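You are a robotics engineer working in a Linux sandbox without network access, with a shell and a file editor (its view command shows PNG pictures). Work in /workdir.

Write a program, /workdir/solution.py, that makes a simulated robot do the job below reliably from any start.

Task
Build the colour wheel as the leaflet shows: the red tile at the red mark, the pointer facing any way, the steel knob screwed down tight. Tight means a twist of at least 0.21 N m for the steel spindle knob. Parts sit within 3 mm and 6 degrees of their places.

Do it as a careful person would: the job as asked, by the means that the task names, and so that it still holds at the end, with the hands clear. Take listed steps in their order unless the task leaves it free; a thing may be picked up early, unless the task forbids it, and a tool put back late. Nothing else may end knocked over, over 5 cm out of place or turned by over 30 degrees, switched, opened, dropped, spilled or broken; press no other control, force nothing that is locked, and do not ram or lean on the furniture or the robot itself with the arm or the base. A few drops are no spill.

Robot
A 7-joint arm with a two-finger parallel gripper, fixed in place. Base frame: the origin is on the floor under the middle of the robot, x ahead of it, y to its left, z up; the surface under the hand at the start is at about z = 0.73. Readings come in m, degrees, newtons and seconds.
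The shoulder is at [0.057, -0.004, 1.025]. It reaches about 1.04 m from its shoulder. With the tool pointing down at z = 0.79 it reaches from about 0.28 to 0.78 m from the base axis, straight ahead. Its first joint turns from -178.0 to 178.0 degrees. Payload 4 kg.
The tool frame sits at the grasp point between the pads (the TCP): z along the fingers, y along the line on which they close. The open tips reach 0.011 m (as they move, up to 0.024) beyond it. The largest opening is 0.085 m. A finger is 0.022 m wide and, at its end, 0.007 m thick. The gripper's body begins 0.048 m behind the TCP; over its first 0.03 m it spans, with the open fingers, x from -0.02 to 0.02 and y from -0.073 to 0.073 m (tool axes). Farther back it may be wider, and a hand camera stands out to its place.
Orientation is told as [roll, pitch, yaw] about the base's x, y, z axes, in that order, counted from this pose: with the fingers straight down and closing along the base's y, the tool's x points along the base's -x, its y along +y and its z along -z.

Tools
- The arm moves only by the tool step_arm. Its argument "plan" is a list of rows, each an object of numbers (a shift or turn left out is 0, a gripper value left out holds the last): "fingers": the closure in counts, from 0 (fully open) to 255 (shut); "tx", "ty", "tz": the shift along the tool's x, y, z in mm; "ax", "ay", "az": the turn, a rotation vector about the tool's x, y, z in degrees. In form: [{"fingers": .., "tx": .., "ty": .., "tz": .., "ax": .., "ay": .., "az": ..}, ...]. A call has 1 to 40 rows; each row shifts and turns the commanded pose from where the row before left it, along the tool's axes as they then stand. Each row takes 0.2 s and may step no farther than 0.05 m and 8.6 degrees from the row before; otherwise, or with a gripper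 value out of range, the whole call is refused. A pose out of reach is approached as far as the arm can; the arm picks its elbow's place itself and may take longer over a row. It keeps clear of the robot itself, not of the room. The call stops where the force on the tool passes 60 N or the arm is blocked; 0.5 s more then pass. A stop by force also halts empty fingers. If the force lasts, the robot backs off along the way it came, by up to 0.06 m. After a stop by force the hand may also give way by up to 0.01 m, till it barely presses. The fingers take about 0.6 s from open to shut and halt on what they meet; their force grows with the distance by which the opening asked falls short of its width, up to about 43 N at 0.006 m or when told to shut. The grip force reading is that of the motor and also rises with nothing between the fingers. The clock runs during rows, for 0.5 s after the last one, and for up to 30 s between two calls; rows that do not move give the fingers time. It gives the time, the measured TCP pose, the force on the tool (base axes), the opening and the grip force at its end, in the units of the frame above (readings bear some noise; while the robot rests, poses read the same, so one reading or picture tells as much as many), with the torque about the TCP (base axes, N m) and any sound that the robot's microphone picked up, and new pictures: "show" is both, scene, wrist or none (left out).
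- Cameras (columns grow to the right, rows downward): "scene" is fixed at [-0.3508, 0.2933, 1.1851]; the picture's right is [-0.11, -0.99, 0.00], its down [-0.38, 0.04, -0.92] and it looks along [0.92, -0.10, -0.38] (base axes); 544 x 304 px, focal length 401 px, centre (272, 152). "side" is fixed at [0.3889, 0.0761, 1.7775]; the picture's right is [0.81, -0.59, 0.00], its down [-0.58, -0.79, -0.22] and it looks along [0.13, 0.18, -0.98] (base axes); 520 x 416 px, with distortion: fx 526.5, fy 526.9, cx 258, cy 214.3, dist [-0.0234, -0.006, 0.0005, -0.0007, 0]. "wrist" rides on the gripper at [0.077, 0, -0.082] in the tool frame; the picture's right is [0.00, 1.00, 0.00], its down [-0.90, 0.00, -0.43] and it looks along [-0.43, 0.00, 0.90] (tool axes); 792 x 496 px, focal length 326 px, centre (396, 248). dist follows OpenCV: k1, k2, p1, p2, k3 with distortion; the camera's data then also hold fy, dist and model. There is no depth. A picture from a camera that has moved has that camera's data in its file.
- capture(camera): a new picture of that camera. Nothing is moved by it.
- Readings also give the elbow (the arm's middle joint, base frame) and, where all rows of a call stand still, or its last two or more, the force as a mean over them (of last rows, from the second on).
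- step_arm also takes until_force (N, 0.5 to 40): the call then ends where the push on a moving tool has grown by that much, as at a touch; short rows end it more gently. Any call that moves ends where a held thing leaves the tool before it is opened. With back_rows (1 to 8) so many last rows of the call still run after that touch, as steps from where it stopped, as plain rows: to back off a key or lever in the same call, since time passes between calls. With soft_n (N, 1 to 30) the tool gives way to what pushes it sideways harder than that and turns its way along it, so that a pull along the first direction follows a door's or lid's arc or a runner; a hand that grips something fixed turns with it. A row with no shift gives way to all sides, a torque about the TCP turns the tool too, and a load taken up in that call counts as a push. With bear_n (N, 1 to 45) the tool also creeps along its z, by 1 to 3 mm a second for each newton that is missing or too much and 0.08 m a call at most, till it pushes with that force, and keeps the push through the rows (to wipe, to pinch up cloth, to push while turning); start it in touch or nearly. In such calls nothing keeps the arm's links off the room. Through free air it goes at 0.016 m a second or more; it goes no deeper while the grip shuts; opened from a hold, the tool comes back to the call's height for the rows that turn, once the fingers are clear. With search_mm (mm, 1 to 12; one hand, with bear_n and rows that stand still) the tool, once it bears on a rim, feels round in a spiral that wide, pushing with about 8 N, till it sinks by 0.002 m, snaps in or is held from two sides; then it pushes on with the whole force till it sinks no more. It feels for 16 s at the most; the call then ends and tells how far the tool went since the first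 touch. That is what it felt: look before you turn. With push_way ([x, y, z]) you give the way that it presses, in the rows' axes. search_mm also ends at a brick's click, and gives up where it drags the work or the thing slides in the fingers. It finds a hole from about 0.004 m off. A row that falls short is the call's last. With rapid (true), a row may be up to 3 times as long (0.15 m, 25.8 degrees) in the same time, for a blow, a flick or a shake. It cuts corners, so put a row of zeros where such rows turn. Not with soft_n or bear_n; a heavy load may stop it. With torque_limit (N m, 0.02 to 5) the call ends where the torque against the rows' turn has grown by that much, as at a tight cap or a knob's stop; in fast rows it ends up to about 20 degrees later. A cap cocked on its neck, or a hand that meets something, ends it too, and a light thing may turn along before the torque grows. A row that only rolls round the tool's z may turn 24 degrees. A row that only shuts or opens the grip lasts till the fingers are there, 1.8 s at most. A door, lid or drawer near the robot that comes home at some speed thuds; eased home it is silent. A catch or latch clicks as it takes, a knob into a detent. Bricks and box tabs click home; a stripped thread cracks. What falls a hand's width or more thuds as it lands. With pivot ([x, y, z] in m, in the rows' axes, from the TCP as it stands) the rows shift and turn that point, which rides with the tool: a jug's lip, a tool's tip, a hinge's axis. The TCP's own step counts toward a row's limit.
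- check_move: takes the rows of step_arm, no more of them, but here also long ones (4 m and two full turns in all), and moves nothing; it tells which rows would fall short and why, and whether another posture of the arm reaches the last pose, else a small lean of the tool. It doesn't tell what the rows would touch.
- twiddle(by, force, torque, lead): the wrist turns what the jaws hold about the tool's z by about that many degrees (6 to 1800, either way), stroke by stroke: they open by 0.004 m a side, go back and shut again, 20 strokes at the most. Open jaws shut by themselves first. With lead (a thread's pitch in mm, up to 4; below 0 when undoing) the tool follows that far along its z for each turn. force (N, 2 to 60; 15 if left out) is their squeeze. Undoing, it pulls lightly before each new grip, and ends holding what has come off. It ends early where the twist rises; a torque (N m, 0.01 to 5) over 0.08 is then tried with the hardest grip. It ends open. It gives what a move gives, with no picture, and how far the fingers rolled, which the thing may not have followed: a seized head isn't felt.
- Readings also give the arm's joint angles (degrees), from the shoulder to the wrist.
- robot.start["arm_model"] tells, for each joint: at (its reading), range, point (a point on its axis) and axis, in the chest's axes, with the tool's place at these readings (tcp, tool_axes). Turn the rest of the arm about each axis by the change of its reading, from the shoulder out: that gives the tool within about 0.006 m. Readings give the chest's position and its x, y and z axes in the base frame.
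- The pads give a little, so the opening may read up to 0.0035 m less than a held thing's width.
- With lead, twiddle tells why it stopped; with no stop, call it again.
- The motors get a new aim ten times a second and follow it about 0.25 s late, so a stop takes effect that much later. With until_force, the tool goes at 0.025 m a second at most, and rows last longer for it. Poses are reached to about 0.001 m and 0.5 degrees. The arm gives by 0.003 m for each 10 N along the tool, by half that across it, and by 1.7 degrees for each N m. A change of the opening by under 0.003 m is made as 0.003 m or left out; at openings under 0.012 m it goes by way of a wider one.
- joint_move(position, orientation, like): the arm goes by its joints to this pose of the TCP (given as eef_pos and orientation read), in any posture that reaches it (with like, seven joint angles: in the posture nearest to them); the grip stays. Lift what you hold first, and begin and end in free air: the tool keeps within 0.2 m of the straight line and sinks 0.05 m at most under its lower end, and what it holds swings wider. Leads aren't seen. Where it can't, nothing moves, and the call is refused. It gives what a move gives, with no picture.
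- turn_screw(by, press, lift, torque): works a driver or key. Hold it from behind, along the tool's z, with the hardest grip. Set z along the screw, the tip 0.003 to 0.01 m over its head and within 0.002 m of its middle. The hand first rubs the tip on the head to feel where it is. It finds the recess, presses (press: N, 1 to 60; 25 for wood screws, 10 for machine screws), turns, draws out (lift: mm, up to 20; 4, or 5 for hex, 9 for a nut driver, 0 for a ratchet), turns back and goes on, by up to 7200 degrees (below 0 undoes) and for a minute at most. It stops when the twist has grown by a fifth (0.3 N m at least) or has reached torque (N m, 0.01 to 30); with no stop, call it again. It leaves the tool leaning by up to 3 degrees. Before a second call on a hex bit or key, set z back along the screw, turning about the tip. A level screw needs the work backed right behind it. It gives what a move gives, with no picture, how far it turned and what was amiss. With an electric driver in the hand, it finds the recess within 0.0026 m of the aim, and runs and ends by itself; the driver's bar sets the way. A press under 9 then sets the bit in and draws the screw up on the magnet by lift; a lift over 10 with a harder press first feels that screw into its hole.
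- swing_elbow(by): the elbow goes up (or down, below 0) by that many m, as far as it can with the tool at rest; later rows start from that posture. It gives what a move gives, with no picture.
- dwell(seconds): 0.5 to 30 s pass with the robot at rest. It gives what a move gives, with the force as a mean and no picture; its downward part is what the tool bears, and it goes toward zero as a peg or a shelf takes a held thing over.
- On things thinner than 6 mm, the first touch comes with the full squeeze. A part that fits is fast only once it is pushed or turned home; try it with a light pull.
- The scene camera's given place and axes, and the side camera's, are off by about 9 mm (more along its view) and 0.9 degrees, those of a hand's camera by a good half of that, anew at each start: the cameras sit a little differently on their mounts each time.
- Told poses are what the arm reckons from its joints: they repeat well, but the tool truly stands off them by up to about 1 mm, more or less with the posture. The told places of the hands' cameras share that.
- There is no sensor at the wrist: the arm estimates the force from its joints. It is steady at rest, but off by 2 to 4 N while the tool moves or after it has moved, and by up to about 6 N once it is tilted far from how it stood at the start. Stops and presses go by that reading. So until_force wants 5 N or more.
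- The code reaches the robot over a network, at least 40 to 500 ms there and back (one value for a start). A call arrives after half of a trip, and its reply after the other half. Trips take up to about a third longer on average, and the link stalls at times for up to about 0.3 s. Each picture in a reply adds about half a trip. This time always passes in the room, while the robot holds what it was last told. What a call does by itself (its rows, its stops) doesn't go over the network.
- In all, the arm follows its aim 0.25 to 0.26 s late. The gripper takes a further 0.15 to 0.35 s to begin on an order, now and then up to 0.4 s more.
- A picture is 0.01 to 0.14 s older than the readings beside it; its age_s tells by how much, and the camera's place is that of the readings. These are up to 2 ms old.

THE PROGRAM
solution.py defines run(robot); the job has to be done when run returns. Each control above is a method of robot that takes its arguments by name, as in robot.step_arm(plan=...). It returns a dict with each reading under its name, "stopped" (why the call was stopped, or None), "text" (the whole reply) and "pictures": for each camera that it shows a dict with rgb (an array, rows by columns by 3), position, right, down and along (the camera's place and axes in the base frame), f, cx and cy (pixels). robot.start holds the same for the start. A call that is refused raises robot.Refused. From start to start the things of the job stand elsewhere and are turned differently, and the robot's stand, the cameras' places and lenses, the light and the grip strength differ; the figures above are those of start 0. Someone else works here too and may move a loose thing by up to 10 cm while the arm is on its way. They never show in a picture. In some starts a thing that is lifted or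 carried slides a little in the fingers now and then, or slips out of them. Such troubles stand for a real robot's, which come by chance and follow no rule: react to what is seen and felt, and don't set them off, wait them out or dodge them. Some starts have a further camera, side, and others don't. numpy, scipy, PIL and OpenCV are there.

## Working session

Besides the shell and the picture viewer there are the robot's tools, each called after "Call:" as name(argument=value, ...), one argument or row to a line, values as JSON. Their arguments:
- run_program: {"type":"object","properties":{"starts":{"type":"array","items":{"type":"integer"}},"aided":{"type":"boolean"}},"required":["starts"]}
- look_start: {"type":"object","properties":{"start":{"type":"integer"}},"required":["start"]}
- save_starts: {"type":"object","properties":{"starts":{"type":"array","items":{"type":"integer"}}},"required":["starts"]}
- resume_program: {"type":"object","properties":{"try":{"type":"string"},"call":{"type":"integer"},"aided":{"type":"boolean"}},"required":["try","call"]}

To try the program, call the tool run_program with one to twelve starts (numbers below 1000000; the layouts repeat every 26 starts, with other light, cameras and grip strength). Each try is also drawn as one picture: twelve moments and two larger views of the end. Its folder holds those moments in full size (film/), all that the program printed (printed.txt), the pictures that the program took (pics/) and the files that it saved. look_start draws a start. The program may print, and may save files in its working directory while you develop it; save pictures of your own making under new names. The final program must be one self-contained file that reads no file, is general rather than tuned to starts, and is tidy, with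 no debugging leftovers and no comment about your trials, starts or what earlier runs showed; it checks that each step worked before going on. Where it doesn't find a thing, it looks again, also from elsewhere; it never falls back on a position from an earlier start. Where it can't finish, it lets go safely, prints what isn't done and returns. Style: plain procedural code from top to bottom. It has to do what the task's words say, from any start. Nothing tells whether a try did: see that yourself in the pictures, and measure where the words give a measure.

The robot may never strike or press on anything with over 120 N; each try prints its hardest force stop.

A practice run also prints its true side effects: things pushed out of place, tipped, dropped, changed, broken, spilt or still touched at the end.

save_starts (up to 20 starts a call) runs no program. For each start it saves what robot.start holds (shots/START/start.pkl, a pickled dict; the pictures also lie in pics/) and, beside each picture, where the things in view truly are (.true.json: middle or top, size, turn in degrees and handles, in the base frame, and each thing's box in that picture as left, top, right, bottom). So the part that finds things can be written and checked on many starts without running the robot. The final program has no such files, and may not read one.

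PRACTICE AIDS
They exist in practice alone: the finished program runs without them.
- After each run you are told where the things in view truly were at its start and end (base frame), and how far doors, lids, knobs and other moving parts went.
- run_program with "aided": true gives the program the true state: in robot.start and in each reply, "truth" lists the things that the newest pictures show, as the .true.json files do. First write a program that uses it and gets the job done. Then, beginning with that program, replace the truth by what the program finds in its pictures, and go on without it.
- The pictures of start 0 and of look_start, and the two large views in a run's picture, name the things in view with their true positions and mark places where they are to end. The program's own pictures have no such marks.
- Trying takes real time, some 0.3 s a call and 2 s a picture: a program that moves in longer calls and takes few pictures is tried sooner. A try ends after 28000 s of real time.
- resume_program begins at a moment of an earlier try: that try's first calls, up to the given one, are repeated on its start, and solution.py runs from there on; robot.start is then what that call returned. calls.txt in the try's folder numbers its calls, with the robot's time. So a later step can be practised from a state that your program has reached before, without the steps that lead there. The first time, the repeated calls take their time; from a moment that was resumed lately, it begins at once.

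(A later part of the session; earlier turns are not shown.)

```bash
cd /workdir; ls -la . src runs v | head -100; cat src/a_shapes.py
```

```text
.:
total 144
drwxr-xr-x  8 agent agent 4096 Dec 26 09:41 .
drwxr-xr-x 22 root  root  4096 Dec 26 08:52 ..
-rw-r--r--  1 agent agent 4478 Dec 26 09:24 cal.pkl
-rw-r--r--  1 agent agent  962 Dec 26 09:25 dat.py
-rw-r--r--  1 agent agent 6349 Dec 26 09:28 det.py
-rw-r--r--  1 agent agent 3041 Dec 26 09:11 kin.py
-rw-r--r--  1 agent agent 1495 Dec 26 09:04 lib0.py
-rw-r--r--  1 agent agent 1003 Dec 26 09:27 models.py
-rw-r--r--  1 agent agent  656 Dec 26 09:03 mont.py
drwxr-xr-x  2 agent agent 4096 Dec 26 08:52 pics
drwxr-xr-x 13 agent agent 4096 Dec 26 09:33 runs
drwxr-xr-x 42 agent agent 4096 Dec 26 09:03 shots
-rw-r--r--  1 agent agent 4542 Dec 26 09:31 solution.py
drwxr-xr-x  2 agent agent 4096 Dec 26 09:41 src
drwxr-xr-x  3 agent agent 4096 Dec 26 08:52 start0
-rw-r--r--  1 agent agent 1303 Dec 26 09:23 t1.py
-rw-r--r--  1 agent agent  652 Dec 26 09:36 t10.py
-rw-r--r--  1 agent agent 1005 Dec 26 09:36 t11.py
-rw-r--r--  1 agent agent 2135 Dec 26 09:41 t12.py
-rw-r--r--  1 agent agent 2255 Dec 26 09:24 t2.py
-rw-r--r--  1 agent agent 1233 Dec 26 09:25 t3.py
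-rw-r--r--  1 agent agent 2305 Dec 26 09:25 t4.py
-rw-r--r--  1 agent agent 2210 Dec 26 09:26 t4b.py
-rw-r--r--  1 agent agent  738 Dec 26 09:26 t5.py
-rw-r--r--  1 agent agent 1732 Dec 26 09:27 t6.py
-rw-r--r--  1 agent agent  986 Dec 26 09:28 t7.py
-rw-r--r--  1 agent agent  183 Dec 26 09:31 t8.py
-rw-r--r--  1 agent agent  709 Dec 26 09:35 t9.py
-rw-r--r--  1 agent agent  285 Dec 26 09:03 tr.py
drwxr-xr-x  2 agent agent 4096 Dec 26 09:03 v
-rw-r--r--  1 agent agent 9348 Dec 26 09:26 vis.py

runs:
total 52
drwxr-xr-x 13 agent agent 4096 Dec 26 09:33 .
drwxr-xr-x  8 agent agent 4096 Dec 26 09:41 ..
drwxr-xr-x  4 agent agent 4096 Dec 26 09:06 003_start0
drwxr-xr-x  4 agent agent 4096 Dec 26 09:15 004_start23
drwxr-xr-x  4 agent agent 4096 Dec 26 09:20 005_start1
drwxr-xr-x  4 agent agent 4096 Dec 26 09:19 005_start11
drwxr-xr-x  4 agent agent 4096 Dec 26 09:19 005_start15
drwxr-xr-x  4 agent agent 4096 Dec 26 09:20 005_start18
drwxr-xr-x  4 agent agent 4096 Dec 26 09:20 005_start19
drwxr-xr-x  4 agent agent 4096 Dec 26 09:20 005_start22
drwxr-xr-x  4 agent agent 4096 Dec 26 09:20 005_start4
drwxr-xr-x  4 agent agent 4096 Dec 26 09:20 005_start8
drwxr-xr-x  4 agent agent 4096 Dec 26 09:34 006_start1

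src:
total 36
drwxr-xr-x 2 agent agent  4096 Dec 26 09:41 .
drwxr-xr-x 8 agent agent  4096 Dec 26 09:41 ..
-rw-r--r-- 1 agent agent  8204 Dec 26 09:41 a_shapes.py
-rw-r--r-- 1 agent agent 15977 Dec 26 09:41 b_vision.py

v:
total 4004
drwxr-xr-x 2 agent agent    4096 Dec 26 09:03 .
drwxr-xr-x 8 agent agent    4096 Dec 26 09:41 ..
-rw-r--r-- 1 agent agent  485474 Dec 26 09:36 a.png
-rw-r--r-- 1 agent agent  988376 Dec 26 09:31 b.png
-rw-r--r-- 1 agent agent 2611459 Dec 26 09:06 c.png
"""Builds the colour wheel: eight tiles, three tone discs, spacer, pointer and knob.

Everything is found with the hand camera. Poses are 4 x 4 matrices in the base frame,
lengths are in metres and angles in degrees. `job` holds what is known so far.
"""
import cv2
import numpy as np
from scipy.spatial.transform import Rotation

X, Y, UP = np.eye(3)
FINGERS_DOWN = np.diag([-1.0, 1.0, -1.0])

# The leaflet's order. Seen from above, the tiles follow clockwise from the red mark.
TILES = ['red', 'orange', 'yellow', 'green', 'teal', 'blue', 'purple', 'pink']
STACK = ['black', 'grey', 'white', 'spacer', 'pointer', 'knob']

# Hue, saturation and value (each from, to) once the picture is balanced on the board's tan.
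COLOURS = {
    'red': (-12, 14, 0.45, 1, 0.3, 2), 'orange': (16, 42, 0.5, 1, 0.5, 2),
    'yellow': (46, 75, 0.45, 1, 0.55, 2), 'green': (85, 145, 0.35, 1, 0.2, 2),
    'teal': (160, 192, 0.45, 1, 0.2, 2), 'blue': (217, 248, 0.33, 1, 0.2, 2),
    'purple': (255, 292, 0.3, 1, 0.2, 2), 'pink': (295, 347, 0.25, 1, 0.4, 2),
    'black': (0, 360, 0, 0.25, 0, 0.45), 'grey': (0, 360, 0, 0.15, 0.4, 0.72),
    'white': (0, 360, 0, 0.16, 0.68, 2), 'spacer': (28, 60, 0.52, 1, 0.1, 1.2),
    'pointer': (10, 33, 0.22, 0.68, 0.25, 0.72), 'knob': (0, 360, 0, 0.2, 0.35, 2),
    'table': (190, 216, 0.15, 0.55, 0.25, 1)}
TAN = np.array([0.647, 0.58, 0.424])

TABLE_HEIGHT = 0.73
SPINDLE_LENGTH = 0.0785
PEG_LENGTH = 0.015
FULL_OPENING = 0.0853
ARM_SPAN = 0.726


# ---------------------------------------------------------------- poses

def turn(axis, degrees):
    return Rotation.from_rotvec(np.radians(degrees) * np.asarray(axis, float)).as_matrix()


def frame(axes=np.eye(3), place=(0, 0, 0)):
    pose = np.eye(4)
    pose[:3, :3], pose[:3, 3] = axes, place
    return pose


def shift(by):
    return frame(place=by)


def about(point, axis, degrees):
    axes = turn(axis, degrees)
    return frame(axes, point - axes @ point)


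def inverse(pose):
    return frame(pose[:3, :3].T, -pose[:3, :3].T @ pose[:3, 3])


def moved(pose, points):
    return points @ pose[:3, :3].T + pose[:3, 3]


def nudged(pose, step):
    return frame(Rotation.from_rotvec(step[3:]).as_matrix() @ pose[:3, :3], pose[:3, 3] + step[:3])


def pose_gap(a, b):
    """The shift and the rotation vector (radians) that take pose a to pose b."""
    return np.r_[b[:3, 3] - a[:3, 3], Rotation.from_matrix(b[:3, :3] @ a[:3, :3].T).as_rotvec()]


def distance(a, b):
    return np.linalg.norm(a[:3, 3] - b[:3, 3])


def unit(vector):
    return vector / (np.linalg.norm(vector, axis=-1, keepdims=True) + 1e-12)


def angle(a, b):
    return np.degrees(np.arccos(np.clip(a @ b, -1, 1)))


def tilt(pose):
    return min(angle(pose[:3, 2], UP), angle(pose[:3, 2], -UP))


def tool_of(reading):
    axes = Rotation.from_euler('xyz', reading['orientation'], degrees=True).as_matrix()
    return frame(axes @ FINGERS_DOWN, reading['eef_pos'])


# ---------------------------------------------------------------- shapes of the kit and the hand

def ring(radius, count=48, centre=(0, 0)):
    a = np.arange(count) * 2 * np.pi / count
    return centre + radius * np.c_[np.cos(a), np.sin(a)]


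def rectangle(x, y):
    return np.array([[x, -y], [x, y], [-x, y], [-x, -y]])


def at_height(outline, z):
    return np.c_[outline, np.full(len(outline), z)]


def inset(outline, by):
    after = unit(np.roll(outline, -1, 0) - outline)[:, ::-1] * [-1, 1]
    before = np.roll(after, 1, 0)
    return outline + by * (after + before) / (1 + (after * before).sum(1))[:, None]


def along_loop(loop, count):
    """Evenly spread points on a closed line, and the line's direction at each."""
    step = np.roll(loop, -1, 0) - loop
    ends = np.cumsum(np.linalg.norm(step, axis=1))
    run = (np.arange(count) + 0.5) * ends[-1] / count
    k = np.searchsorted(ends, run)
    way = unit(step[k])
    return loop[k] + step[k] - way * (ends[k] - run)[:, None], way


def prism(outline, height, bevel, marks=(), sunk=0.0, count=64):
    """A flat convex body about its middle. Marks are holes or print, sunk under its face."""
    top, face = height / 2, inset(outline, bevel)
    edge = along_loop(outline, count)[0]
    return dict(outline=outline, height=height, count=count,
                radius=np.linalg.norm(outline, axis=1).max(),
                corners=np.vstack([at_height(face, top), at_height(outline, top - bevel),
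                                   at_height(outline, bevel - top), at_height(face, -top)]),
                skin=np.vstack([at_height(edge, top), at_height(edge, -top),
                                at_height(edge[::2] * 0.55, top)]),
                rim=along_loop(at_height(inset(outline, bevel / 2), top - bevel / 2), count),
                marks=[along_loop(at_height(mark, top - sunk), 18) for mark in marks])


def tile_outline():
    arc = np.radians(np.linspace(-22.2, 22.2, 9))
    outer = 0.09 * np.c_[-np.sin(arc), np.cos(arc)]
    return np.vstack([[[-0.0185, 0.046], [0.0185, 0.046]], outer]) - [0, 0.068]


PEGS = [(-0.013, 0), (0.013, 0)]
BOARD = prism(rectangle(0.1697, 0.2897), 0.009, 0.0005, count=200)
BASE = prism(ring(0.1021, 96), 0.0155, 0.0018, count=160,
             marks=[np.array([[0.0823, 0], [0.0996, -0.0126], [0.0996, 0.0126]])])
BASE_ON_BOARD = shift([0.03, 0, 0.0125])
POINTER_REST = prism(rectangle(0.019, 0.0035), 0.007, 0, count=24)
PAD_STRIP = prism(rectangle(0.00253, 0.01697), 0.0001, 0, count=48)
TILE = prism(tile_outline(), 0.016, 0.0005, [ring(0.0032, 24, peg) for peg in PEGS], count=80)
SHAPES = dict.fromkeys(TILES, TILE) | {
    'black': prism(ring(0.0275), 0.012, 0.0005, [ring(0.0045)], sunk=0.0012),
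    'grey': prism(ring(0.0215), 0.012, 0.0005, [ring(0.0045)], sunk=0.0012),
    'white': prism(ring(0.0159), 0.012, 0.0005, [ring(0.0044)], sunk=0.0013),
    'spacer': prism(ring(0.0079), 0.016, 0.0008, [ring(0.0053)]),
    'pointer': prism(np.array([[0.066, 0], [0.048, 0.0095], [-0.048, 0.0095], [-0.066, 0],
                               [-0.048, -0.0095], [0.048, -0.0095]]),
                     0.009, 0.0004, [ring(0.0046)], count=100),
    'knob': prism(ring(0.014), 0.016, 0.0005, [ring(0.0041)])}

# Boxes (low corner, high corner) in the tool frame: body, camera, bracket and plug.
WRIST_BOXES = np.array([[(-0.042, -0.045, -0.33), (0.042, 0.045, -0.07)],
                        [(0.04, -0.025, -0.13), (0.105, 0.025, -0.07)],
                        [(0, -0.05, -0.19), (0.095, 0.05, -0.125)],
                        [(-0.06, -0.025, -0.14), (0, 0.025, -0.085)]])


def tip_reach(width):
    """How far the fingertips stand beyond the TCP: they swing forward as they shut."""
    return np.sqrt(0.0572 ** 2 - (width / 2 - 0.0054) ** 2) - 0.0325


def finger_boxes(width):
    tip, half = tip_reach(width), width / 2
    knee = half + 0.032
    one = np.array([[(-0.011, half, tip - 0.038), (0.011, half + 0.0075, tip)],
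                    [(-0.009, half, tip - 0.05), (0.009, half + 0.015, tip - 0.01)],
                    [(-0.0195, half - 0.002, tip - 0.075), (0.0195, half + 0.018, tip - 0.043)],
                    [(-0.0135, half, tip - 0.06), (0.0135, knee + 0.002, tip - 0.044)],
                    [(-0.0135, half, tip - 0.076), (0.0135, 0.6 * knee + 0.028, tip - 0.06)],
                    [(-0.02, 0, -0.078), (0.02, 0.04, -0.048)],
                    [(-0.02, 0, -0.1), (0.02, 0.073, tip - 0.078)]])
    return np.vstack([one, np.sort(one * [1, -1, 1], axis=1)])


def hand_boxes(width):
    return np.vstack([finger_boxes(width), WRIST_BOXES])


def box_around(name, pose):
    corners = moved(pose, SHAPES[name]['corners'])
    return np.array([[corners.min(0), corners.max(0)]])


def box_corners(boxes):
    choice = np.indices((2, 2, 2)).reshape(3, 8).T
    return np.where(choice, boxes[:, 1:], boxes[:, :1])


def seat(base, name):
    """The pose that a part is to have on the base."""
    top = base @ shift(UP * BASE['height'] / 2)
    if name in TILES:
        return top @ frame(turn(UP, -90 - 45 * TILES.index(name))) @ shift([0, 0.068, TILE['height'] / 2])
    under = sum(SHAPES[other]['height'] for other in STACK[:STACK.index(name)])
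    return top @ shift(UP * (under + SHAPES[name]['height'] / 2))
```

```bash
cd /workdir; cat src/b_vision.py; cat kin.py
```

```text
# ---------------------------------------------------------------- fitting shapes to pictures

def view_of(reading, mounting):
    picture = reading['pictures']['wrist']
    axes = Rotation.from_matrix(np.c_[picture['right'], picture['down'], picture['along']])
    told = frame(axes.as_matrix(), picture['position'])
    return dict(image=cv2.GaussianBlur(picture['rgb'].astype(np.float32), (0, 0), 0.7),
                told=told, camera=told @ mounting, tool=tool_of(reading), f=picture['f'],
                centre=np.array([picture['cx'], picture['cy']]) - 0.5,
                width=reading['width'], boxes=finger_boxes(reading['width']))


def project(view, points):
    local = moved(inverse(view['camera']), points)
    return view['centre'] + view['f'] * local[..., :2] / np.maximum(local[..., 2:], 1e-3)


def sample(image, pixels):
    pixels = pixels.astype(np.float32).reshape(len(pixels), -1, 2)
    return cv2.remap(image, pixels[..., 0], pixels[..., 1], cv2.INTER_LINEAR,
                     borderMode=cv2.BORDER_REPLICATE)


def in_sight(view, points, margin=0.0015):
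    """Which points fall inside the picture without being hidden by the hand."""
    back = inverse(view['tool'])
    eye = moved(back, view['camera'][:3, 3])
    rays = moved(back, points) - eye + 1e-9
    a = (view['boxes'][:, None, 0] - margin - eye) / rays
    b = (view['boxes'][:, None, 1] + margin - eye) / rays
    enter, leave = np.minimum(a, b).max(-1), np.maximum(a, b).min(-1)
    pixels = project(view, points)
    inside = (pixels > 3).all(1) & (pixels < np.array(view['image'].shape[1::-1]) - 4).all(1)
    return inside & ~((enter < leave) & (enter < 1)).any(0)


def shape_edges(view, shape, pose):
    """Points and directions on the edges a view shows. Kind: 0 outline, 1 crease, 2 mark."""
    eye = moved(inverse(pose), view['camera'][:3, 3])
    pixels = project(view, moved(pose, shape['corners'])).astype(np.float32)
    hull = cv2.convexHull(pixels, returnPoints=False).ravel()
    pieces = [along_loop(shape['corners'][hull], shape['count'])]
    if abs(eye[2]) > shape['height'] / 2 + 0.2 * np.linalg.norm(eye):
        near_face = np.array([1, 1, np.sign(eye[2])])
        rim, way = shape['rim']
        facing = np.cross(unit(eye - rim), way)[:, 2]
        seen = facing * shape['height'] * view['f'] / np.linalg.norm(eye) > 3
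        pieces += [(at * near_face, way) for at, way in [(rim[seen], way[seen])] + shape['marks']]
    kind = np.concatenate([np.full(len(at), min(k, 2)) for k, (at, _) in enumerate(pieces)])
    at, way = (np.vstack(column) for column in zip(*pieces))
    return moved(pose, at), way @ pose[:3, :3].T, kind


def edge_offsets(view, pixels, normals, reach):
    """How far along each normal the picture has an edge (in pixels), and how strong it is."""
    steps = np.arange(-reach - 1.5, reach + 1.6, 0.5)
    profile = sample(view['image'], pixels[:, None] + steps[:, None] * normals[:, None])
    slope = np.linalg.norm(profile[:, 2:] - profile[:, :-2], axis=2)
    left, middle, right, steps = slope[:, :-2], slope[:, 1:-1], slope[:, 2:], steps[2:-2]
    peaks = middle * (middle >= left) * (middle >= right)
    k = (np.sqrt(peaks) * np.exp(-0.7 * (steps / reach) ** 2)).argmax(1)
    left, middle, right, peaks = (a[np.arange(len(k)), k] for a in (left, middle, right, peaks))
    fine = 0.25 * (right - left) / np.maximum(2 * middle - left - right, 1e-6)
    return steps[k] + np.clip(fine, -0.25, 0.25), peaks


def edge_terms(view, shape, pose, reach):
    """The mismatch of a shape's edges with one picture, as weighted least-squares terms."""
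    points, way, kind = shape_edges(view, shape, pose)
    seen = in_sight(view, points)
    if seen.sum() < 8:
        return None
    points, way, kind = points[seen], way[seen], kind[seen]
    pixels = project(view, points)
    normals = unit(project(view, points + 1e-4 * way) - pixels)[:, ::-1] * [1, -1]
    offset, strength = edge_offsets(view, pixels, normals, reach)
    weight = np.clip(strength / 12, 0, 1) ** 2 / (1 + (offset / (0.3 * reach)) ** 2) ** 2
    weight *= np.where(kind == 1, 0.4, 1) / max(1, reach / 2) ** 2
    local = moved(inverse(view['camera']), points)
    slope = np.c_[normals, -(normals * local[:, :2]).sum(1) / local[:, 2]] * view['f'] / local[:, 2:]
    return dict(points=points, slope=slope @ view['camera'][:3, :3].T, offset=offset, weight=weight,
                support=np.clip(strength / 10, 0, 1) / (1 + (offset / 0.9) ** 2),
                kind=kind, share=seen.mean())


def slopes_about(terms, point):
    return np.c_[terms['slope'], np.cross(terms['points'] - point, terms['slope'])]


def fit(views, shape, pose, reaches, slack):
    """Moves a shape onto the pictures' edges. Slack is the first pose's doubt (m, radians)."""
    first, stiffness = pose, 1 / np.square(slack)
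    for reach in reaches:
        matrix, pull = np.diag(stiffness), stiffness * pose_gap(pose, first)
        for terms in filter(None, (edge_terms(view, shape, pose, reach) for view in views)):
            slopes = slopes_about(terms, pose[:3, 3])
            matrix = matrix + slopes.T @ (slopes * terms['weight'][:, None])
            pull = pull + slopes.T @ (terms['weight'] * terms['offset'])
        pose = nudged(pose, np.linalg.solve(matrix, pull))
    return pose


def pad_terms(view, reach):
    """The mismatch of the light strips on the fingers' sides, whose places on the hand are fixed."""
    bare = dict(view, boxes=np.empty((0, 2, 3)))
    across, ahead = view['width'] / 2 + 0.00355, tip_reach(view['width']) - 0.02
    strips = [view['tool'] @ frame(np.c_[Y, UP, X], [0.011, side * across, ahead]) for side in (-1, 1)]
    return [edge_terms(bare, PAD_STRIP, strip, reach) for strip in strips]


def calibrate(job, views, reaches, with_pads):
    """Fits the camera's true mounting together with the level poses of the base and the board."""
    stiffness = 1 / np.square([0.004] * 3 + [0.006] * 3 + [0.01, 0.01, 0.01, 0.05] * 2)
    for reach in reaches:
        matrix, pull = np.diag(stiffness), np.zeros(14)
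        pull[:6] = stiffness[:6] * pose_gap(job['mounting'], np.eye(4))
        for view in views:
            camera = view['camera'] = view['told'] @ job['mounting']
            groups = [(edge_terms(view, BASE, job['base'], reach), 6, job['base']),
                      (edge_terms(view, BOARD, job['board'], reach), 10, job['board'])]
            groups += [(terms, None, None) for terms in (pad_terms(view, reach) if with_pads else [])]
            for terms, column, pose in groups:
                if terms:
                    slopes = np.zeros((len(terms['offset']), 14))
                    slopes[:, :6] = -slopes_about(terms, camera[:3, 3]) @ np.kron(np.eye(2), camera[:3, :3])
                    if column:
                        slopes[:, column:column + 4] = slopes_about(terms, pose[:3, 3])[:, [0, 1, 2, 5]]
                    matrix += slopes.T @ (slopes * terms['weight'][:, None])
                    pull += slopes.T @ (terms['weight'] * terms['offset'])
        step = np.linalg.solve(matrix, pull)
        job['mounting'] = job['mounting'] @ nudged(np.eye(4), step[:6])
        for body, (x, y, z, yaw) in zip(('base', 'board'), step[6:].reshape(2, 4)):
            job[body] = nudged(job[body], np.array([x, y, z, 0, 0, yaw]))
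    for view in views:
        view['camera'] = view['told'] @ job['mounting']


# ---------------------------------------------------------------- finding things in pictures

def flattened(view, image, plane, size, cell):
    """A picture as it falls on a plane: columns run along the plane's x, rows along its y."""
    lens = np.array([[view['f'], 0, view['centre'][0]], [0, view['f'], view['centre'][1]], [0, 0, 1]])
    grid = np.array([[cell, 0, -cell * size[0] / 2], [0, cell, -cell * size[1] / 2], [0, 0, 1]])
    warp = lens @ (inverse(view['camera']) @ plane)[:3, [0, 1, 3]] @ grid
    flat = cv2.warpPerspective(image, warp, size, flags=cv2.INTER_LINEAR | cv2.WARP_INVERSE_MAP)
    depth = warp[2, 0] * np.arange(size[0]) + warp[2, 1] * np.arange(size[1])[:, None] + warp[2, 2]
    return flat * np.float32(depth > 0.02)[..., None]


def peaks(score, count, least, apart):
    """The best few cells of a score map, each as (column, row)."""
    score, found = score.copy(), []
    while len(found) < count and score.max() > least:
        row, column = np.unravel_index(score.argmax(), score.shape)
        found.append((int(column), int(row)))
        cv2.circle(score, found[-1], apart, -1, -1)
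    return found


def spot_base(view):
    """The pose of a round plate of the base's size with a red mark at its rim, or None."""
    cell, size = 0.003, (360, 360)
    plane = shift(np.r_[view['tool'][:2, 3], TABLE_HEIGHT + 0.02])
    flat = cv2.GaussianBlur(flattened(view, view['image'], plane, size, cell), (0, 0), 1)
    change = (cv2.Sobel(flat, -1, 1, 0) + 1j * cv2.Sobel(flat, -1, 0, 1)) / 8
    edges = (change ** 2).sum(2) / ((abs(change) ** 2).sum(2) + 25)
    spokes = (np.arange(-40, 41) + 1j * np.arange(-40, 41)[:, None]) * cell
    hoop = (abs(abs(spokes) - BASE['radius']) < 0.005) * np.exp(2j * np.angle(spokes))
    hoop /= abs(hoop).sum()
    votes = sum(cv2.filter2D(np.float32(part(edges)), -1, part(hoop)) for part in (np.real, np.imag))
    for found in peaks(votes, 4, 0.2, 10):
        pose = plane @ shift(np.r_[(np.array(found) - size[0] / 2) * cell, -0.003])
        pose = fit([view], dict(BASE, marks=[]), pose, [8, 6, 4, 3, 2], [0.01] * 3 + [1e-4] * 3)
        circle = moved(pose, at_height(ring(0.093, 180), BASE['height'] / 2))
        colour = sample(view['image'], project(view, circle))[:, 0]
        red = (colour[:, 0] > 1.45 * colour[:, 1:].max(1)) & in_sight(view, circle)
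        if 2 <= red.sum() <= 10:
            way = (circle[red] - pose[:3, 3]).mean(0)
            pose = frame(turn(UP, np.degrees(np.arctan2(way[1], way[0]))), pose[:3, 3])
            terms = edge_terms(view, BASE, pose, 2)
            if terms and terms['share'] > 0.6 and terms['support'].mean() > 0.5:
                return pose
    return None


def balance(job, view):
    """Adds a view's colours, set against the board's tan, and the pixels the hand leaves free."""
    spots = board_spots(job, 0.02, 0.01)
    spots = spots[in_sight(view, spots)]
    if len(spots) > 40:
        job['tan'] = np.median(sample(view['image'], project(view, spots))[:, 0], 0)
    view['hsv'] = cv2.cvtColor(view['image'] * np.float32(TAN / job['tan']), cv2.COLOR_RGB2HSV)
    view['free'] = np.ones(view['image'].shape[:2], np.float32)
    for corners in box_corners(view['boxes'] + [[-0.002], [0.002]]):
        pixels = project(view, moved(view['tool'], corners)).astype(np.int32)
        cv2.fillConvexPoly(view['free'], cv2.convexHull(pixels), 0)


def board_spots(job, spacing, margin):
    """A grid of points on the board's top, clear of its edges and of the base."""
    x, y = (np.arange(margin - half, half - margin, spacing) for half in BOARD['outline'].max(0))
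    spots = moved(job['board'], at_height(np.dstack(np.meshgrid(x, y)).reshape(-1, 2), BOARD['height'] / 2))
    return spots[np.linalg.norm(spots - job['base'][:3, 3], axis=1) > BASE['radius'] + margin]


def coloured(hsv, name):
    hue_from, hue_to, pale, rich, dark, bright = COLOURS[name]
    hue, saturation, value = np.moveaxis(hsv, -1, 0)
    return (((hue - hue_from) % 360 <= hue_to - hue_from) & (saturation >= pale) & (saturation <= rich)
            & (value >= dark) & (value <= bright))


def colour_share(views, name, plane, size, cell):
    """For each cell of a plane, the share of the views that show the colour there."""
    total = sum(flattened(view, np.dstack([coloured(view['hsv'], name) * view['free'], view['free']]),
                          plane, size, cell) for view in views)
    return total[..., 0] / np.maximum(total[..., 1], 1)


def stencil(shape, yaw, cell):
    """A filter that answers to a patch of the shape's outline standing out from its surround."""
    reach = int(shape['radius'] / cell) + 6
    inside = np.zeros((2 * reach + 1, 2 * reach + 1), np.uint8)
    corners = shape['outline'] @ turn(UP, yaw)[:2, :2].T / cell + reach
    cv2.fillConvexPoly(inside, np.int32(corners * 16), 1, shift=4)
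    around = cv2.dilate(inside, np.ones((3, 3)), iterations=3) - inside
    return np.float32(inside / inside.sum() - around / around.sum())


def patches(views, name, plane, half, levels):
    """Level poses at which the views agree on a patch of the part's colour and outline."""
    shape, cell = SHAPES[name], 0.002
    size = (int(2 * half[0] / cell), int(2 * half[1] / cell))
    yaws = range(0, 360, 15) if name in TILES else range(0, 180, 10) if name == 'pointer' else [0]
    best, source = np.full(size[::-1], -1, np.float32), np.zeros((size[1], size[0], 2))
    for level in levels:
        share = colour_share(views, name, plane @ shift(UP * level), size, cell)
        for yaw in yaws:
            match = cv2.filter2D(share, -1, stencil(shape, yaw, cell), borderType=cv2.BORDER_CONSTANT)
            source[match > best] = level, yaw
            best = np.maximum(best, match)
    found = []
    for column, row in peaks(best, 4, 0.15, 10):
        level, yaw = source[row, column]
        place = [(column - size[0] / 2) * cell, (row - size[1] / 2) * cell, level - shape['height'] / 2]
        found.append(plane @ frame(turn(UP, yaw), place))
    return found


def likeness(views, name, pose):
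    """From 0 to 1: how well the pictures bear out the part's edges, holes and colour at a pose."""
    shape, scores, shares = SHAPES[name], [], []
    for view in views:
        own = fit([view], shape, pose, [2, 2], [0.0003] * 3 + [1e-4] * 3)
        terms = edge_terms(view, shape, own, 2)
        eye = moved(inverse(own), view['camera'][:3, 3])
        face = 0 if name == 'spacer' else np.sign(eye[2]) * shape['height'] / 2
        spots = moved(own, at_height(along_loop(shape['outline'] * 0.72, 24)[0], face))
        spots = spots[in_sight(view, spots)]
        if terms and terms['share'] > 0.3 and len(spots):
            edges, holes = terms['support'], terms['support'][terms['kind'] == 2]
            tint = coloured(sample(view['hsv'], project(view, spots)), name).mean()
            scores.append([edges.mean(), holes.mean() if len(holes) else edges.mean(), tint])
            shares.append(terms['share'])
    if len(scores) < min(2, len(views)):
        return 0.0
    edges, holes, tint = np.average(scores, 0, shares)
    return (0.7 * edges + 0.3 * holes) * min(1, 0.4 + 1.2 * tint)


def tipped(name, pose):
    """A level pose and the same leaning or lying in several ways, as starts for a fit."""
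    leans = [90] if name == 'spacer' else [18] if name in TILES + ['pointer'] else [32]
    ways = range(0, 180, 30) if name == 'spacer' else range(0, 360, 60)
    return [pose] + [about(pose[:3, 3], turn(UP, way) @ X, lean) @ pose for lean in leans for way in ways]


def best_fit(views, name, starts):
    shape, slack = SHAPES[name], [0.004] * 3 + [0.2] * 3
    rough = [fit(views, shape, start, [9, 7, 5, 4, 3], slack) for start in starts]
    rough.sort(key=lambda pose: -likeness(views, name, pose))
    fine = [fit(views, shape, pose, [6, 5, 4, 3, 3, 2, 2], slack) for pose in rough[:3]]
    return max(((likeness(views, name, pose), pose) for pose in fine), key=lambda pair: pair[0])


def sightings(views, name, plane, half, levels):
    """Possible poses of a part around the plane's origin, each with its likeness, best first."""
    found = []
    for guess in patches(views, name, plane, half, levels):
        rim = moved(guess, SHAPES[name]['corners'])
        clear = [view for view in views if in_sight(view, rim).mean() > 0.7]
        clear.sort(key=lambda view: np.linalg.norm((view['camera'] - guess)[:3, 3] * [2, 2, 1]))
        if len(clear) >= 2:
            found.append(best_fit(clear[:3], name, tipped(name, guess)))
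    return sorted(found, key=lambda pair: -pair[0])


import numpy as np, pickle
from scipy.spatial.transform import Rotation
UP=np.array([0,0,1.])
DOWN=np.diag([-1.,1,-1])
def turn(axis,deg):
    return Rotation.from_rotvec(np.radians(deg)*np.asarray(axis,float)).as_matrix()
def frame(R=np.eye(3),p=(0,0,0)):
    T=np.eye(4);T[:3,:3]=R;T[:3,3]=p;return T
def inv(T): return frame(T[:3,:3].T,-T[:3,:3].T@T[:3,3])
def about(p,axis,deg):
    R=turn(axis,deg);return frame(R,p-R@p)
def tool_of(r): return frame(Rotation.from_euler('xyz',r['orientation'],degrees=True).as_matrix()@DOWN,r['eef_pos'])
def arm_of(s):
    m=s['arm_model'];c=np.array(s['chest position'])
    A=np.array(m['tool_axes']).T
    return dict(at=np.array(m['at']),range=np.array(m['range']),point=np.array(m['point'])+c,axis=np.array(m['axis'])/np.linalg.norm(m['axis'],axis=1)[:,None],tool=frame(Rotation.from_matrix(A).as_matrix(),np.array(m['tcp'])+c))
def forward(arm,q):
    T=np.eye(4);P=[];A=[]
    for p,a,d in zip(arm['point'],arm['axis'],q-arm['at']):
        P.append(T[:3,:3]@p+T[:3,3]);A.append(T[:3,:3]@a)
        T=T@about(p,a,d)
    return T@arm['tool'],np.array(P),np.array(A)
def wrist_dist(arm,T):
    w=(T@inv(arm['tool'])@np.r_[arm['point'][5],1])[:3]
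    return np.linalg.norm(w-np.r_[arm['point'][0][:2],arm['point'][1][2]]),w
def posture(arm,T):
    d,w=wrist_dist(arm,T)
    if d>0.728: return None
    az=np.degrees(np.arctan2(w[1],w[0]-arm['point'][0][0]))
    q=np.array([az,50,0,60,0,70,0.])
    F=forward(arm,q)[0]
    best=min(np.arange(-180,180,30),key=lambda a:np.linalg.norm(F[:3,:3]@turn(UP,-a)-T[:3,:3]))
    q[6]=best
    free=[0,1,3,4,5,6]
    for i in range(40):
        F,P,A=forward(arm,q)
        e=np.r_[T[:3,3]-F[:3,3],Rotation.from_matrix(T[:3,:3]@F[:3,:3].T).as_rotvec()*.3]
        if np.linalg.norm(e)<3e-4: break
        J=np.c_[np.cross(A,F[:3,3]-P),A*.3].T[:,free]
        s=np.degrees(J.T@np.linalg.solve(J@J.T+1e-5*np.eye(6),e))
        q[free]+=s*min(1,20/np.abs(s).max())
    else: return None
    q=(q+180)%360-180
    if (q<arm['range'][:,0]+3).any() or (q>arm['range'][:,1]-3).any(): return None
    return q
def rows_to(A,B,step=0.04,astep=8):
    rv=Rotation.from_matrix(A[:3,:3].T@B[:3,:3]).as_rotvec(degrees=True);d=B[:3,3]-A[:3,3]
    n=int(max(1,np.ceil(np.linalg.norm(d)/step),np.ceil(np.linalg.norm(rv)/astep)))
    rows=[];R=A[:3,:3]
    for i in range(n):
        rows.append(dict(zip(('tx','ty','tz','ax','ay','az'),map(float,np.r_[R.T@d*1000/n,rv/n]))))
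        R=R@turn(rv,1/n)
    return rows
def euler_of(T): return [float(a) for a in Rotation.from_matrix(T[:3,:3]@DOWN).as_euler('xyz',degrees=True)]
def view_pose(arm,target,yaw,dist,pitch=0,roll=0):
    R=turn(UP,yaw)@turn([0,1,0],pitch)@turn([1,0,0],roll)@DOWN
    at=np.array([.077,0,-.082])+dist*np.array([-.29,0,.957])
    T=frame(R,target-R@at)
    out=np.r_[target[:2]-arm['point'][0][:2],0];ax=np.cross(out/np.linalg.norm(out),UP)
    for lean in range(0,50,4):
        L=about(target,ax,lean)@T
        q=posture(arm,L)
        if q is not None and q[3]>22: return L,q
    return None,None
```

```bash
cd /workdir; cat solution.py; cat dat.py tr.py mont.py t12.py
```

```text
import numpy as np, pickle
from scipy.spatial.transform import Rotation
UP=np.array([0,0,1.])
DOWN=np.diag([-1.,1,-1])
def turn(axis,deg):
    return Rotation.from_rotvec(np.radians(deg)*np.asarray(axis,float)).as_matrix()
def frame(R=np.eye(3),p=(0,0,0)):
    T=np.eye(4);T[:3,:3]=R;T[:3,3]=p;return T
def inv(T): return frame(T[:3,:3].T,-T[:3,:3].T@T[:3,3])
def about(p,axis,deg):
    R=turn(axis,deg);return frame(R,p-R@p)
def tool_of(r): return frame(Rotation.from_euler('xyz',r['orientation'],degrees=True).as_matrix()@DOWN,r['eef_pos'])
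def arm_of(s):
    m=s['arm_model'];c=np.array(s['chest position'])
    A=np.array(m['tool_axes']).T
    return dict(at=np.array(m['at']),range=np.array(m['range']),point=np.array(m['point'])+c,axis=np.array(m['axis'])/np.linalg.norm(m['axis'],axis=1)[:,None],tool=frame(Rotation.from_matrix(A).as_matrix(),np.array(m['tcp'])+c))
def forward(arm,q):
    T=np.eye(4);P=[];A=[]
    for p,a,d in zip(arm['point'],arm['axis'],q-arm['at']):
        P.append(T[:3,:3]@p+T[:3,3]);A.append(T[:3,:3]@a)
        T=T@about(p,a,d)
    return T@arm['tool'],np.array(P),np.array(A)
def wrist_dist(arm,T):
    w=(T@inv(arm['tool'])@np.r_[arm['point'][5],1])[:3]
    return np.linalg.norm(w-np.r_[arm['point'][0][:2],arm['point'][1][2]]),w
def posture(arm,T):
    d,w=wrist_dist(arm,T)
    if d>0.728: return None
    az=np.degrees(np.arctan2(w[1],w[0]-arm['point'][0][0]))
    q=np.array([az,50,0,60,0,70,0.])
    F=forward(arm,q)[0]
    best=min(np.arange(-180,180,30),key=lambda a:np.linalg.norm(F[:3,:3]@turn(UP,-a)-T[:3,:3]))
    q[6]=best
    free=[0,1,3,4,5,6]
    for i in range(40):
        F,P,A=forward(arm,q)
        e=np.r_[T[:3,3]-F[:3,3],Rotation.from_matrix(T[:3,:3]@F[:3,:3].T).as_rotvec()*.3]
        if np.linalg.norm(e)<3e-4: break
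        J=np.c_[np.cross(A,F[:3,3]-P),A*.3].T[:,free]
        s=np.degrees(J.T@np.linalg.solve(J@J.T+1e-5*np.eye(6),e))
        q[free]+=s*min(1,20/np.abs(s).max())
    else: return None
    q=(q+180)%360-180
    if (q<arm['range'][:,0]+3).any() or (q>arm['range'][:,1]-3).any(): return None
    return q
def rows_to(A,B,step=0.04,astep=8):
    rv=Rotation.from_matrix(A[:3,:3].T@B[:3,:3]).as_rotvec(degrees=True);d=B[:3,3]-A[:3,3]
    n=int(max(1,np.ceil(np.linalg.norm(d)/step),np.ceil(np.linalg.norm(rv)/astep)))
    rows=[];R=A[:3,:3]
    for i in range(n):
        rows.append(dict(zip(('tx','ty','tz','ax','ay','az'),map(float,np.r_[R.T@d*1000/n,rv/n]))))
        R=R@turn(rv,1/n)
    return rows
def euler_of(T): return [float(a) for a in Rotation.from_matrix(T[:3,:3]@DOWN).as_euler('xyz',degrees=True)]
def view_pose(arm,target,yaw,dist,pitch=0,roll=0):
    R=turn(UP,yaw)@turn([0,1,0],pitch)@turn([1,0,0],roll)@DOWN
    at=np.array([.077,0,-.082])+dist*np.array([-.29,0,.957])
    T=frame(R,target-R@at)
    out=np.r_[target[:2]-arm['point'][0][:2],0];ax=np.cross(out/np.linalg.norm(out),UP)
    for lean in range(0,50,4):
        L=about(target,ax,lean)@T
        q=posture(arm,L)
        if q is not None and q[3]>22: return L,q
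    return None,None
def run(robot):
    arm=arm_of(robot.start);log=[]
    sc=robot.start['pictures']['scene']
    c=sc['position']+.36*sc['along']
    az=np.degrees(np.arctan2(sc['along'][1],sc['along'][0]))
    def jm(T): return robot.joint_move(position=[float(x) for x in T[:3,3]],orientation=euler_of(T),like=[float(x) for x in posture(arm,T)])
    for y,fs in ((90,[0]),(180,[0,125,210])):
        r=jm(frame(turn(UP,az+y)@turn([0,1,0],22 if y==180 else 0)@turn([1,0,0],-22 if y==90 else 0)@DOWN,c-[0,0,.07]))
        for f in fs:
            r=robot.step_arm(plan=[dict(fingers=f),{}],show='scene');log.append(r)
    pickle.dump(log,open('log.pkl','wb'))
    T=frame(turn(UP,-100)@DOWN,[.55,.2,.9]);r=jm(T)
    def pr(n,r): print(n,np.round(pose_gap(T,tool_of(r))*([1e3]*3+[57.3]*3),2),r['ft_force'])
    pose_gap=lambda a,b:np.r_[b[:3, 3] - a[:3, 3], Rotation.from_matrix(b[:3, :3] @ a[:3, :3].T).as_rotvec()]
    pr('jm',r)
    for i in range(3): r=robot.step_arm(plan=rows_to(tool_of(r),T));pr('fix',r)
    for i in range(2): r=robot.step_arm(plan=[{}]);pr('zero',r)
    for i in range(4): r=robot.step_arm(plan=[dict(tz=.3)]);pr('tz.3',r)
    for i in range(3): r=robot.step_arm(plan=[dict(tz=1.)]*10);pr('tz10',r)
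    r=robot.dwell(seconds=1);pr('dwell',r)
    for i in range(3): r=robot.step_arm(plan=rows_to(tool_of(r),T));pr('fix',r)
    r=robot.step_arm(plan=[dict(tz=1.)]*10,until_force=6);pr('tz10uf',r);print(r['t'])
    r=robot.step_arm(plan=[dict(tz=10.)],until_force=6);pr('tz10uf',r);print(r['t'])
import pickle,glob,numpy as np,cv2
from PIL import Image
def load(s):
    return pickle.load(open(sorted(glob.glob(f'/workdir/runs/00[45]_start{s}/log.pkl'))[0],'rb'))
STARTS=[1,4,8,11,15,18,19,22,23]
def grid(ims,cols,out,scale=1):
    h=max(i.shape[0] for i in ims);w=max(i.shape[1] for i in ims)
    rows=(len(ims)+cols-1)//cols
    M=np.zeros((rows*h,cols*w,3),np.uint8)
    for k,i in enumerate(ims): M[(k//cols)*h:(k//cols)*h+i.shape[0],(k%cols)*w:(k%cols)*w+i.shape[1]]=i
    if scale!=1: M=cv2.resize(M,None,fx=scale,fy=scale,interpolation=cv2.INTER_AREA if scale<1 else cv2.INTER_CUBIC)
    Image.fromarray(M).save(out)
def scene(s):
    from vis import view_of
    L=load(s);fix,base,board=pickle.load(open('/workdir/cal.pkl','rb'))[s]
    V=[view_of(l['p']['pictures']['wrist'],l['r']) for l in L]
    for v,l in zip(V,L): v['camera']=v['told']@fix;v['tag']=l['tag']
    th={t['name']:t for l in L for t in l['p']['truth']}
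    return V,th,base,board
import pickle,json,glob
import numpy as np
def truth(i):
    th={}
    for f in glob.glob(f'/workdir/shots/{i}/pics/*.true.json'):
        for t in json.load(open(f))['things']: th[t['name']]=t
    return th
def start(i): return pickle.load(open(f'/workdir/shots/{i}/start.pkl','rb'))
import sys
from PIL import Image, ImageDraw
def mont(files,out,cols,scale=1,labels=None):
    ims=[Image.open(f).convert('RGB') for f in files]
    w=int(max(i.width for i in ims)*scale);h=int(max(i.height for i in ims)*scale)
    rows=(len(ims)+cols-1)//cols
    M=Image.new('RGB',(w*cols,h*rows))
    for k,i in enumerate(ims):
        i=i.resize((int(i.width*scale),int(i.height*scale)),Image.LANCZOS)
        ImageDraw.Draw(i).text((3,3),labels[k] if labels else files[k][-30:],fill=(255,0,255))
        M.paste(i,((k%cols)*w,(k//cols)*h))
    M.save(out)
if __name__=='__main__':
    mont(sys.argv[4:],sys.argv[1],int(sys.argv[2]),float(sys.argv[3]))
from dat import *; import time
exec(open('src/a_shapes.py').read()+open('src/b_vision.py').read())
np.set_printoptions(suppress=True,linewidth=170)
for s in STARTS:
    L=load(s);t0=time.time()
    V=[view_of(dict(l['r'],pictures=l['p']['pictures']),np.eye(4)) for l in L]
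    th={t['name']:t for l in L for t in l['p']['truth']}
    c=np.array(th['colour wheel base']['centre'])*[1,1,0]
    sp=[spot_base(v) for v in V[:9]]
    print(s,[None if p is None else int(np.linalg.norm(p[:2,3]-c[:2])*1000) for p in sp],end=' ')
    b=sp[0] if sp[0] is not None else sp[3]
    job=dict(mounting=np.eye(4),base=b,board=b@inverse(BASE_ON_BOARD))
    vs=[V[0]]
    for v in V[3:9]+V[1:3]:
        vs.append(v);calibrate(job,vs,[20,14,10,7,4,3],False)
    calibrate(job,vs,[7,6,5,4,3,2,2,2],True)
    print((pose_gap(np.eye(4),job['mounting'])*([1e3]*3+[57.3]*3)).round(2),((job['base'][:3,3]-c)*1000).round(2),np.mean([t['support'].mean() for v in vs for t in [edge_terms(v,BASE,job['base'],2)] if t]).round(2))
    for v in V: v['camera']=v['told']@job['mounting'];balance(job,v)
    o=[];lo=[]
    for n,t in th.items():
        k={'brass':'spacer','steel':'knob','wooden':'pointer'}.get(n.split()[0],n.split()[0])
        if k not in SHAPES: continue
        c=np.array(t['centre']);c[2]+=job['base'][2,3]-.7467
        close=[v for v,l in zip(V,L) if l['tag']==n]
        for tag,f in [('',lambda:sightings(V[:9],k,job['board'],(.28,.42),[.014,.02])),('C',lambda:sightings(close,k,shift([c[0],c[1],job['board'][2,3]]),(.14,.14),[.014,.02]))]:
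            if tag and not close: continue
            F=f()
            if not F: o.append(f'{tag}{k} MISSING');continue
            sc,P=F[0]
            e=np.linalg.norm(P[:3,3]-c)*1e3;dy=(np.degrees(np.arctan2(P[1,0],P[0,0]))-t['yaw']+180)%360-180
            other=max([d[0] for d in F if np.linalg.norm(d[1][:3,3]-c)>.02]+[0]);lo.append(sc)
            if e>4 or abs(tilt(P)-t['tilt'])>6 or (k in TILES and abs(dy)>4) or other>sc-.12 or sc<.58: o.append(f'{tag}{k} q{sc:.2f}/{other:.2f} e{e:.1f} t{tilt(P):.0f}/{t["tilt"]}')
    print('  ',round(time.time()-t0),np.round(np.median(lo),2),o)
```

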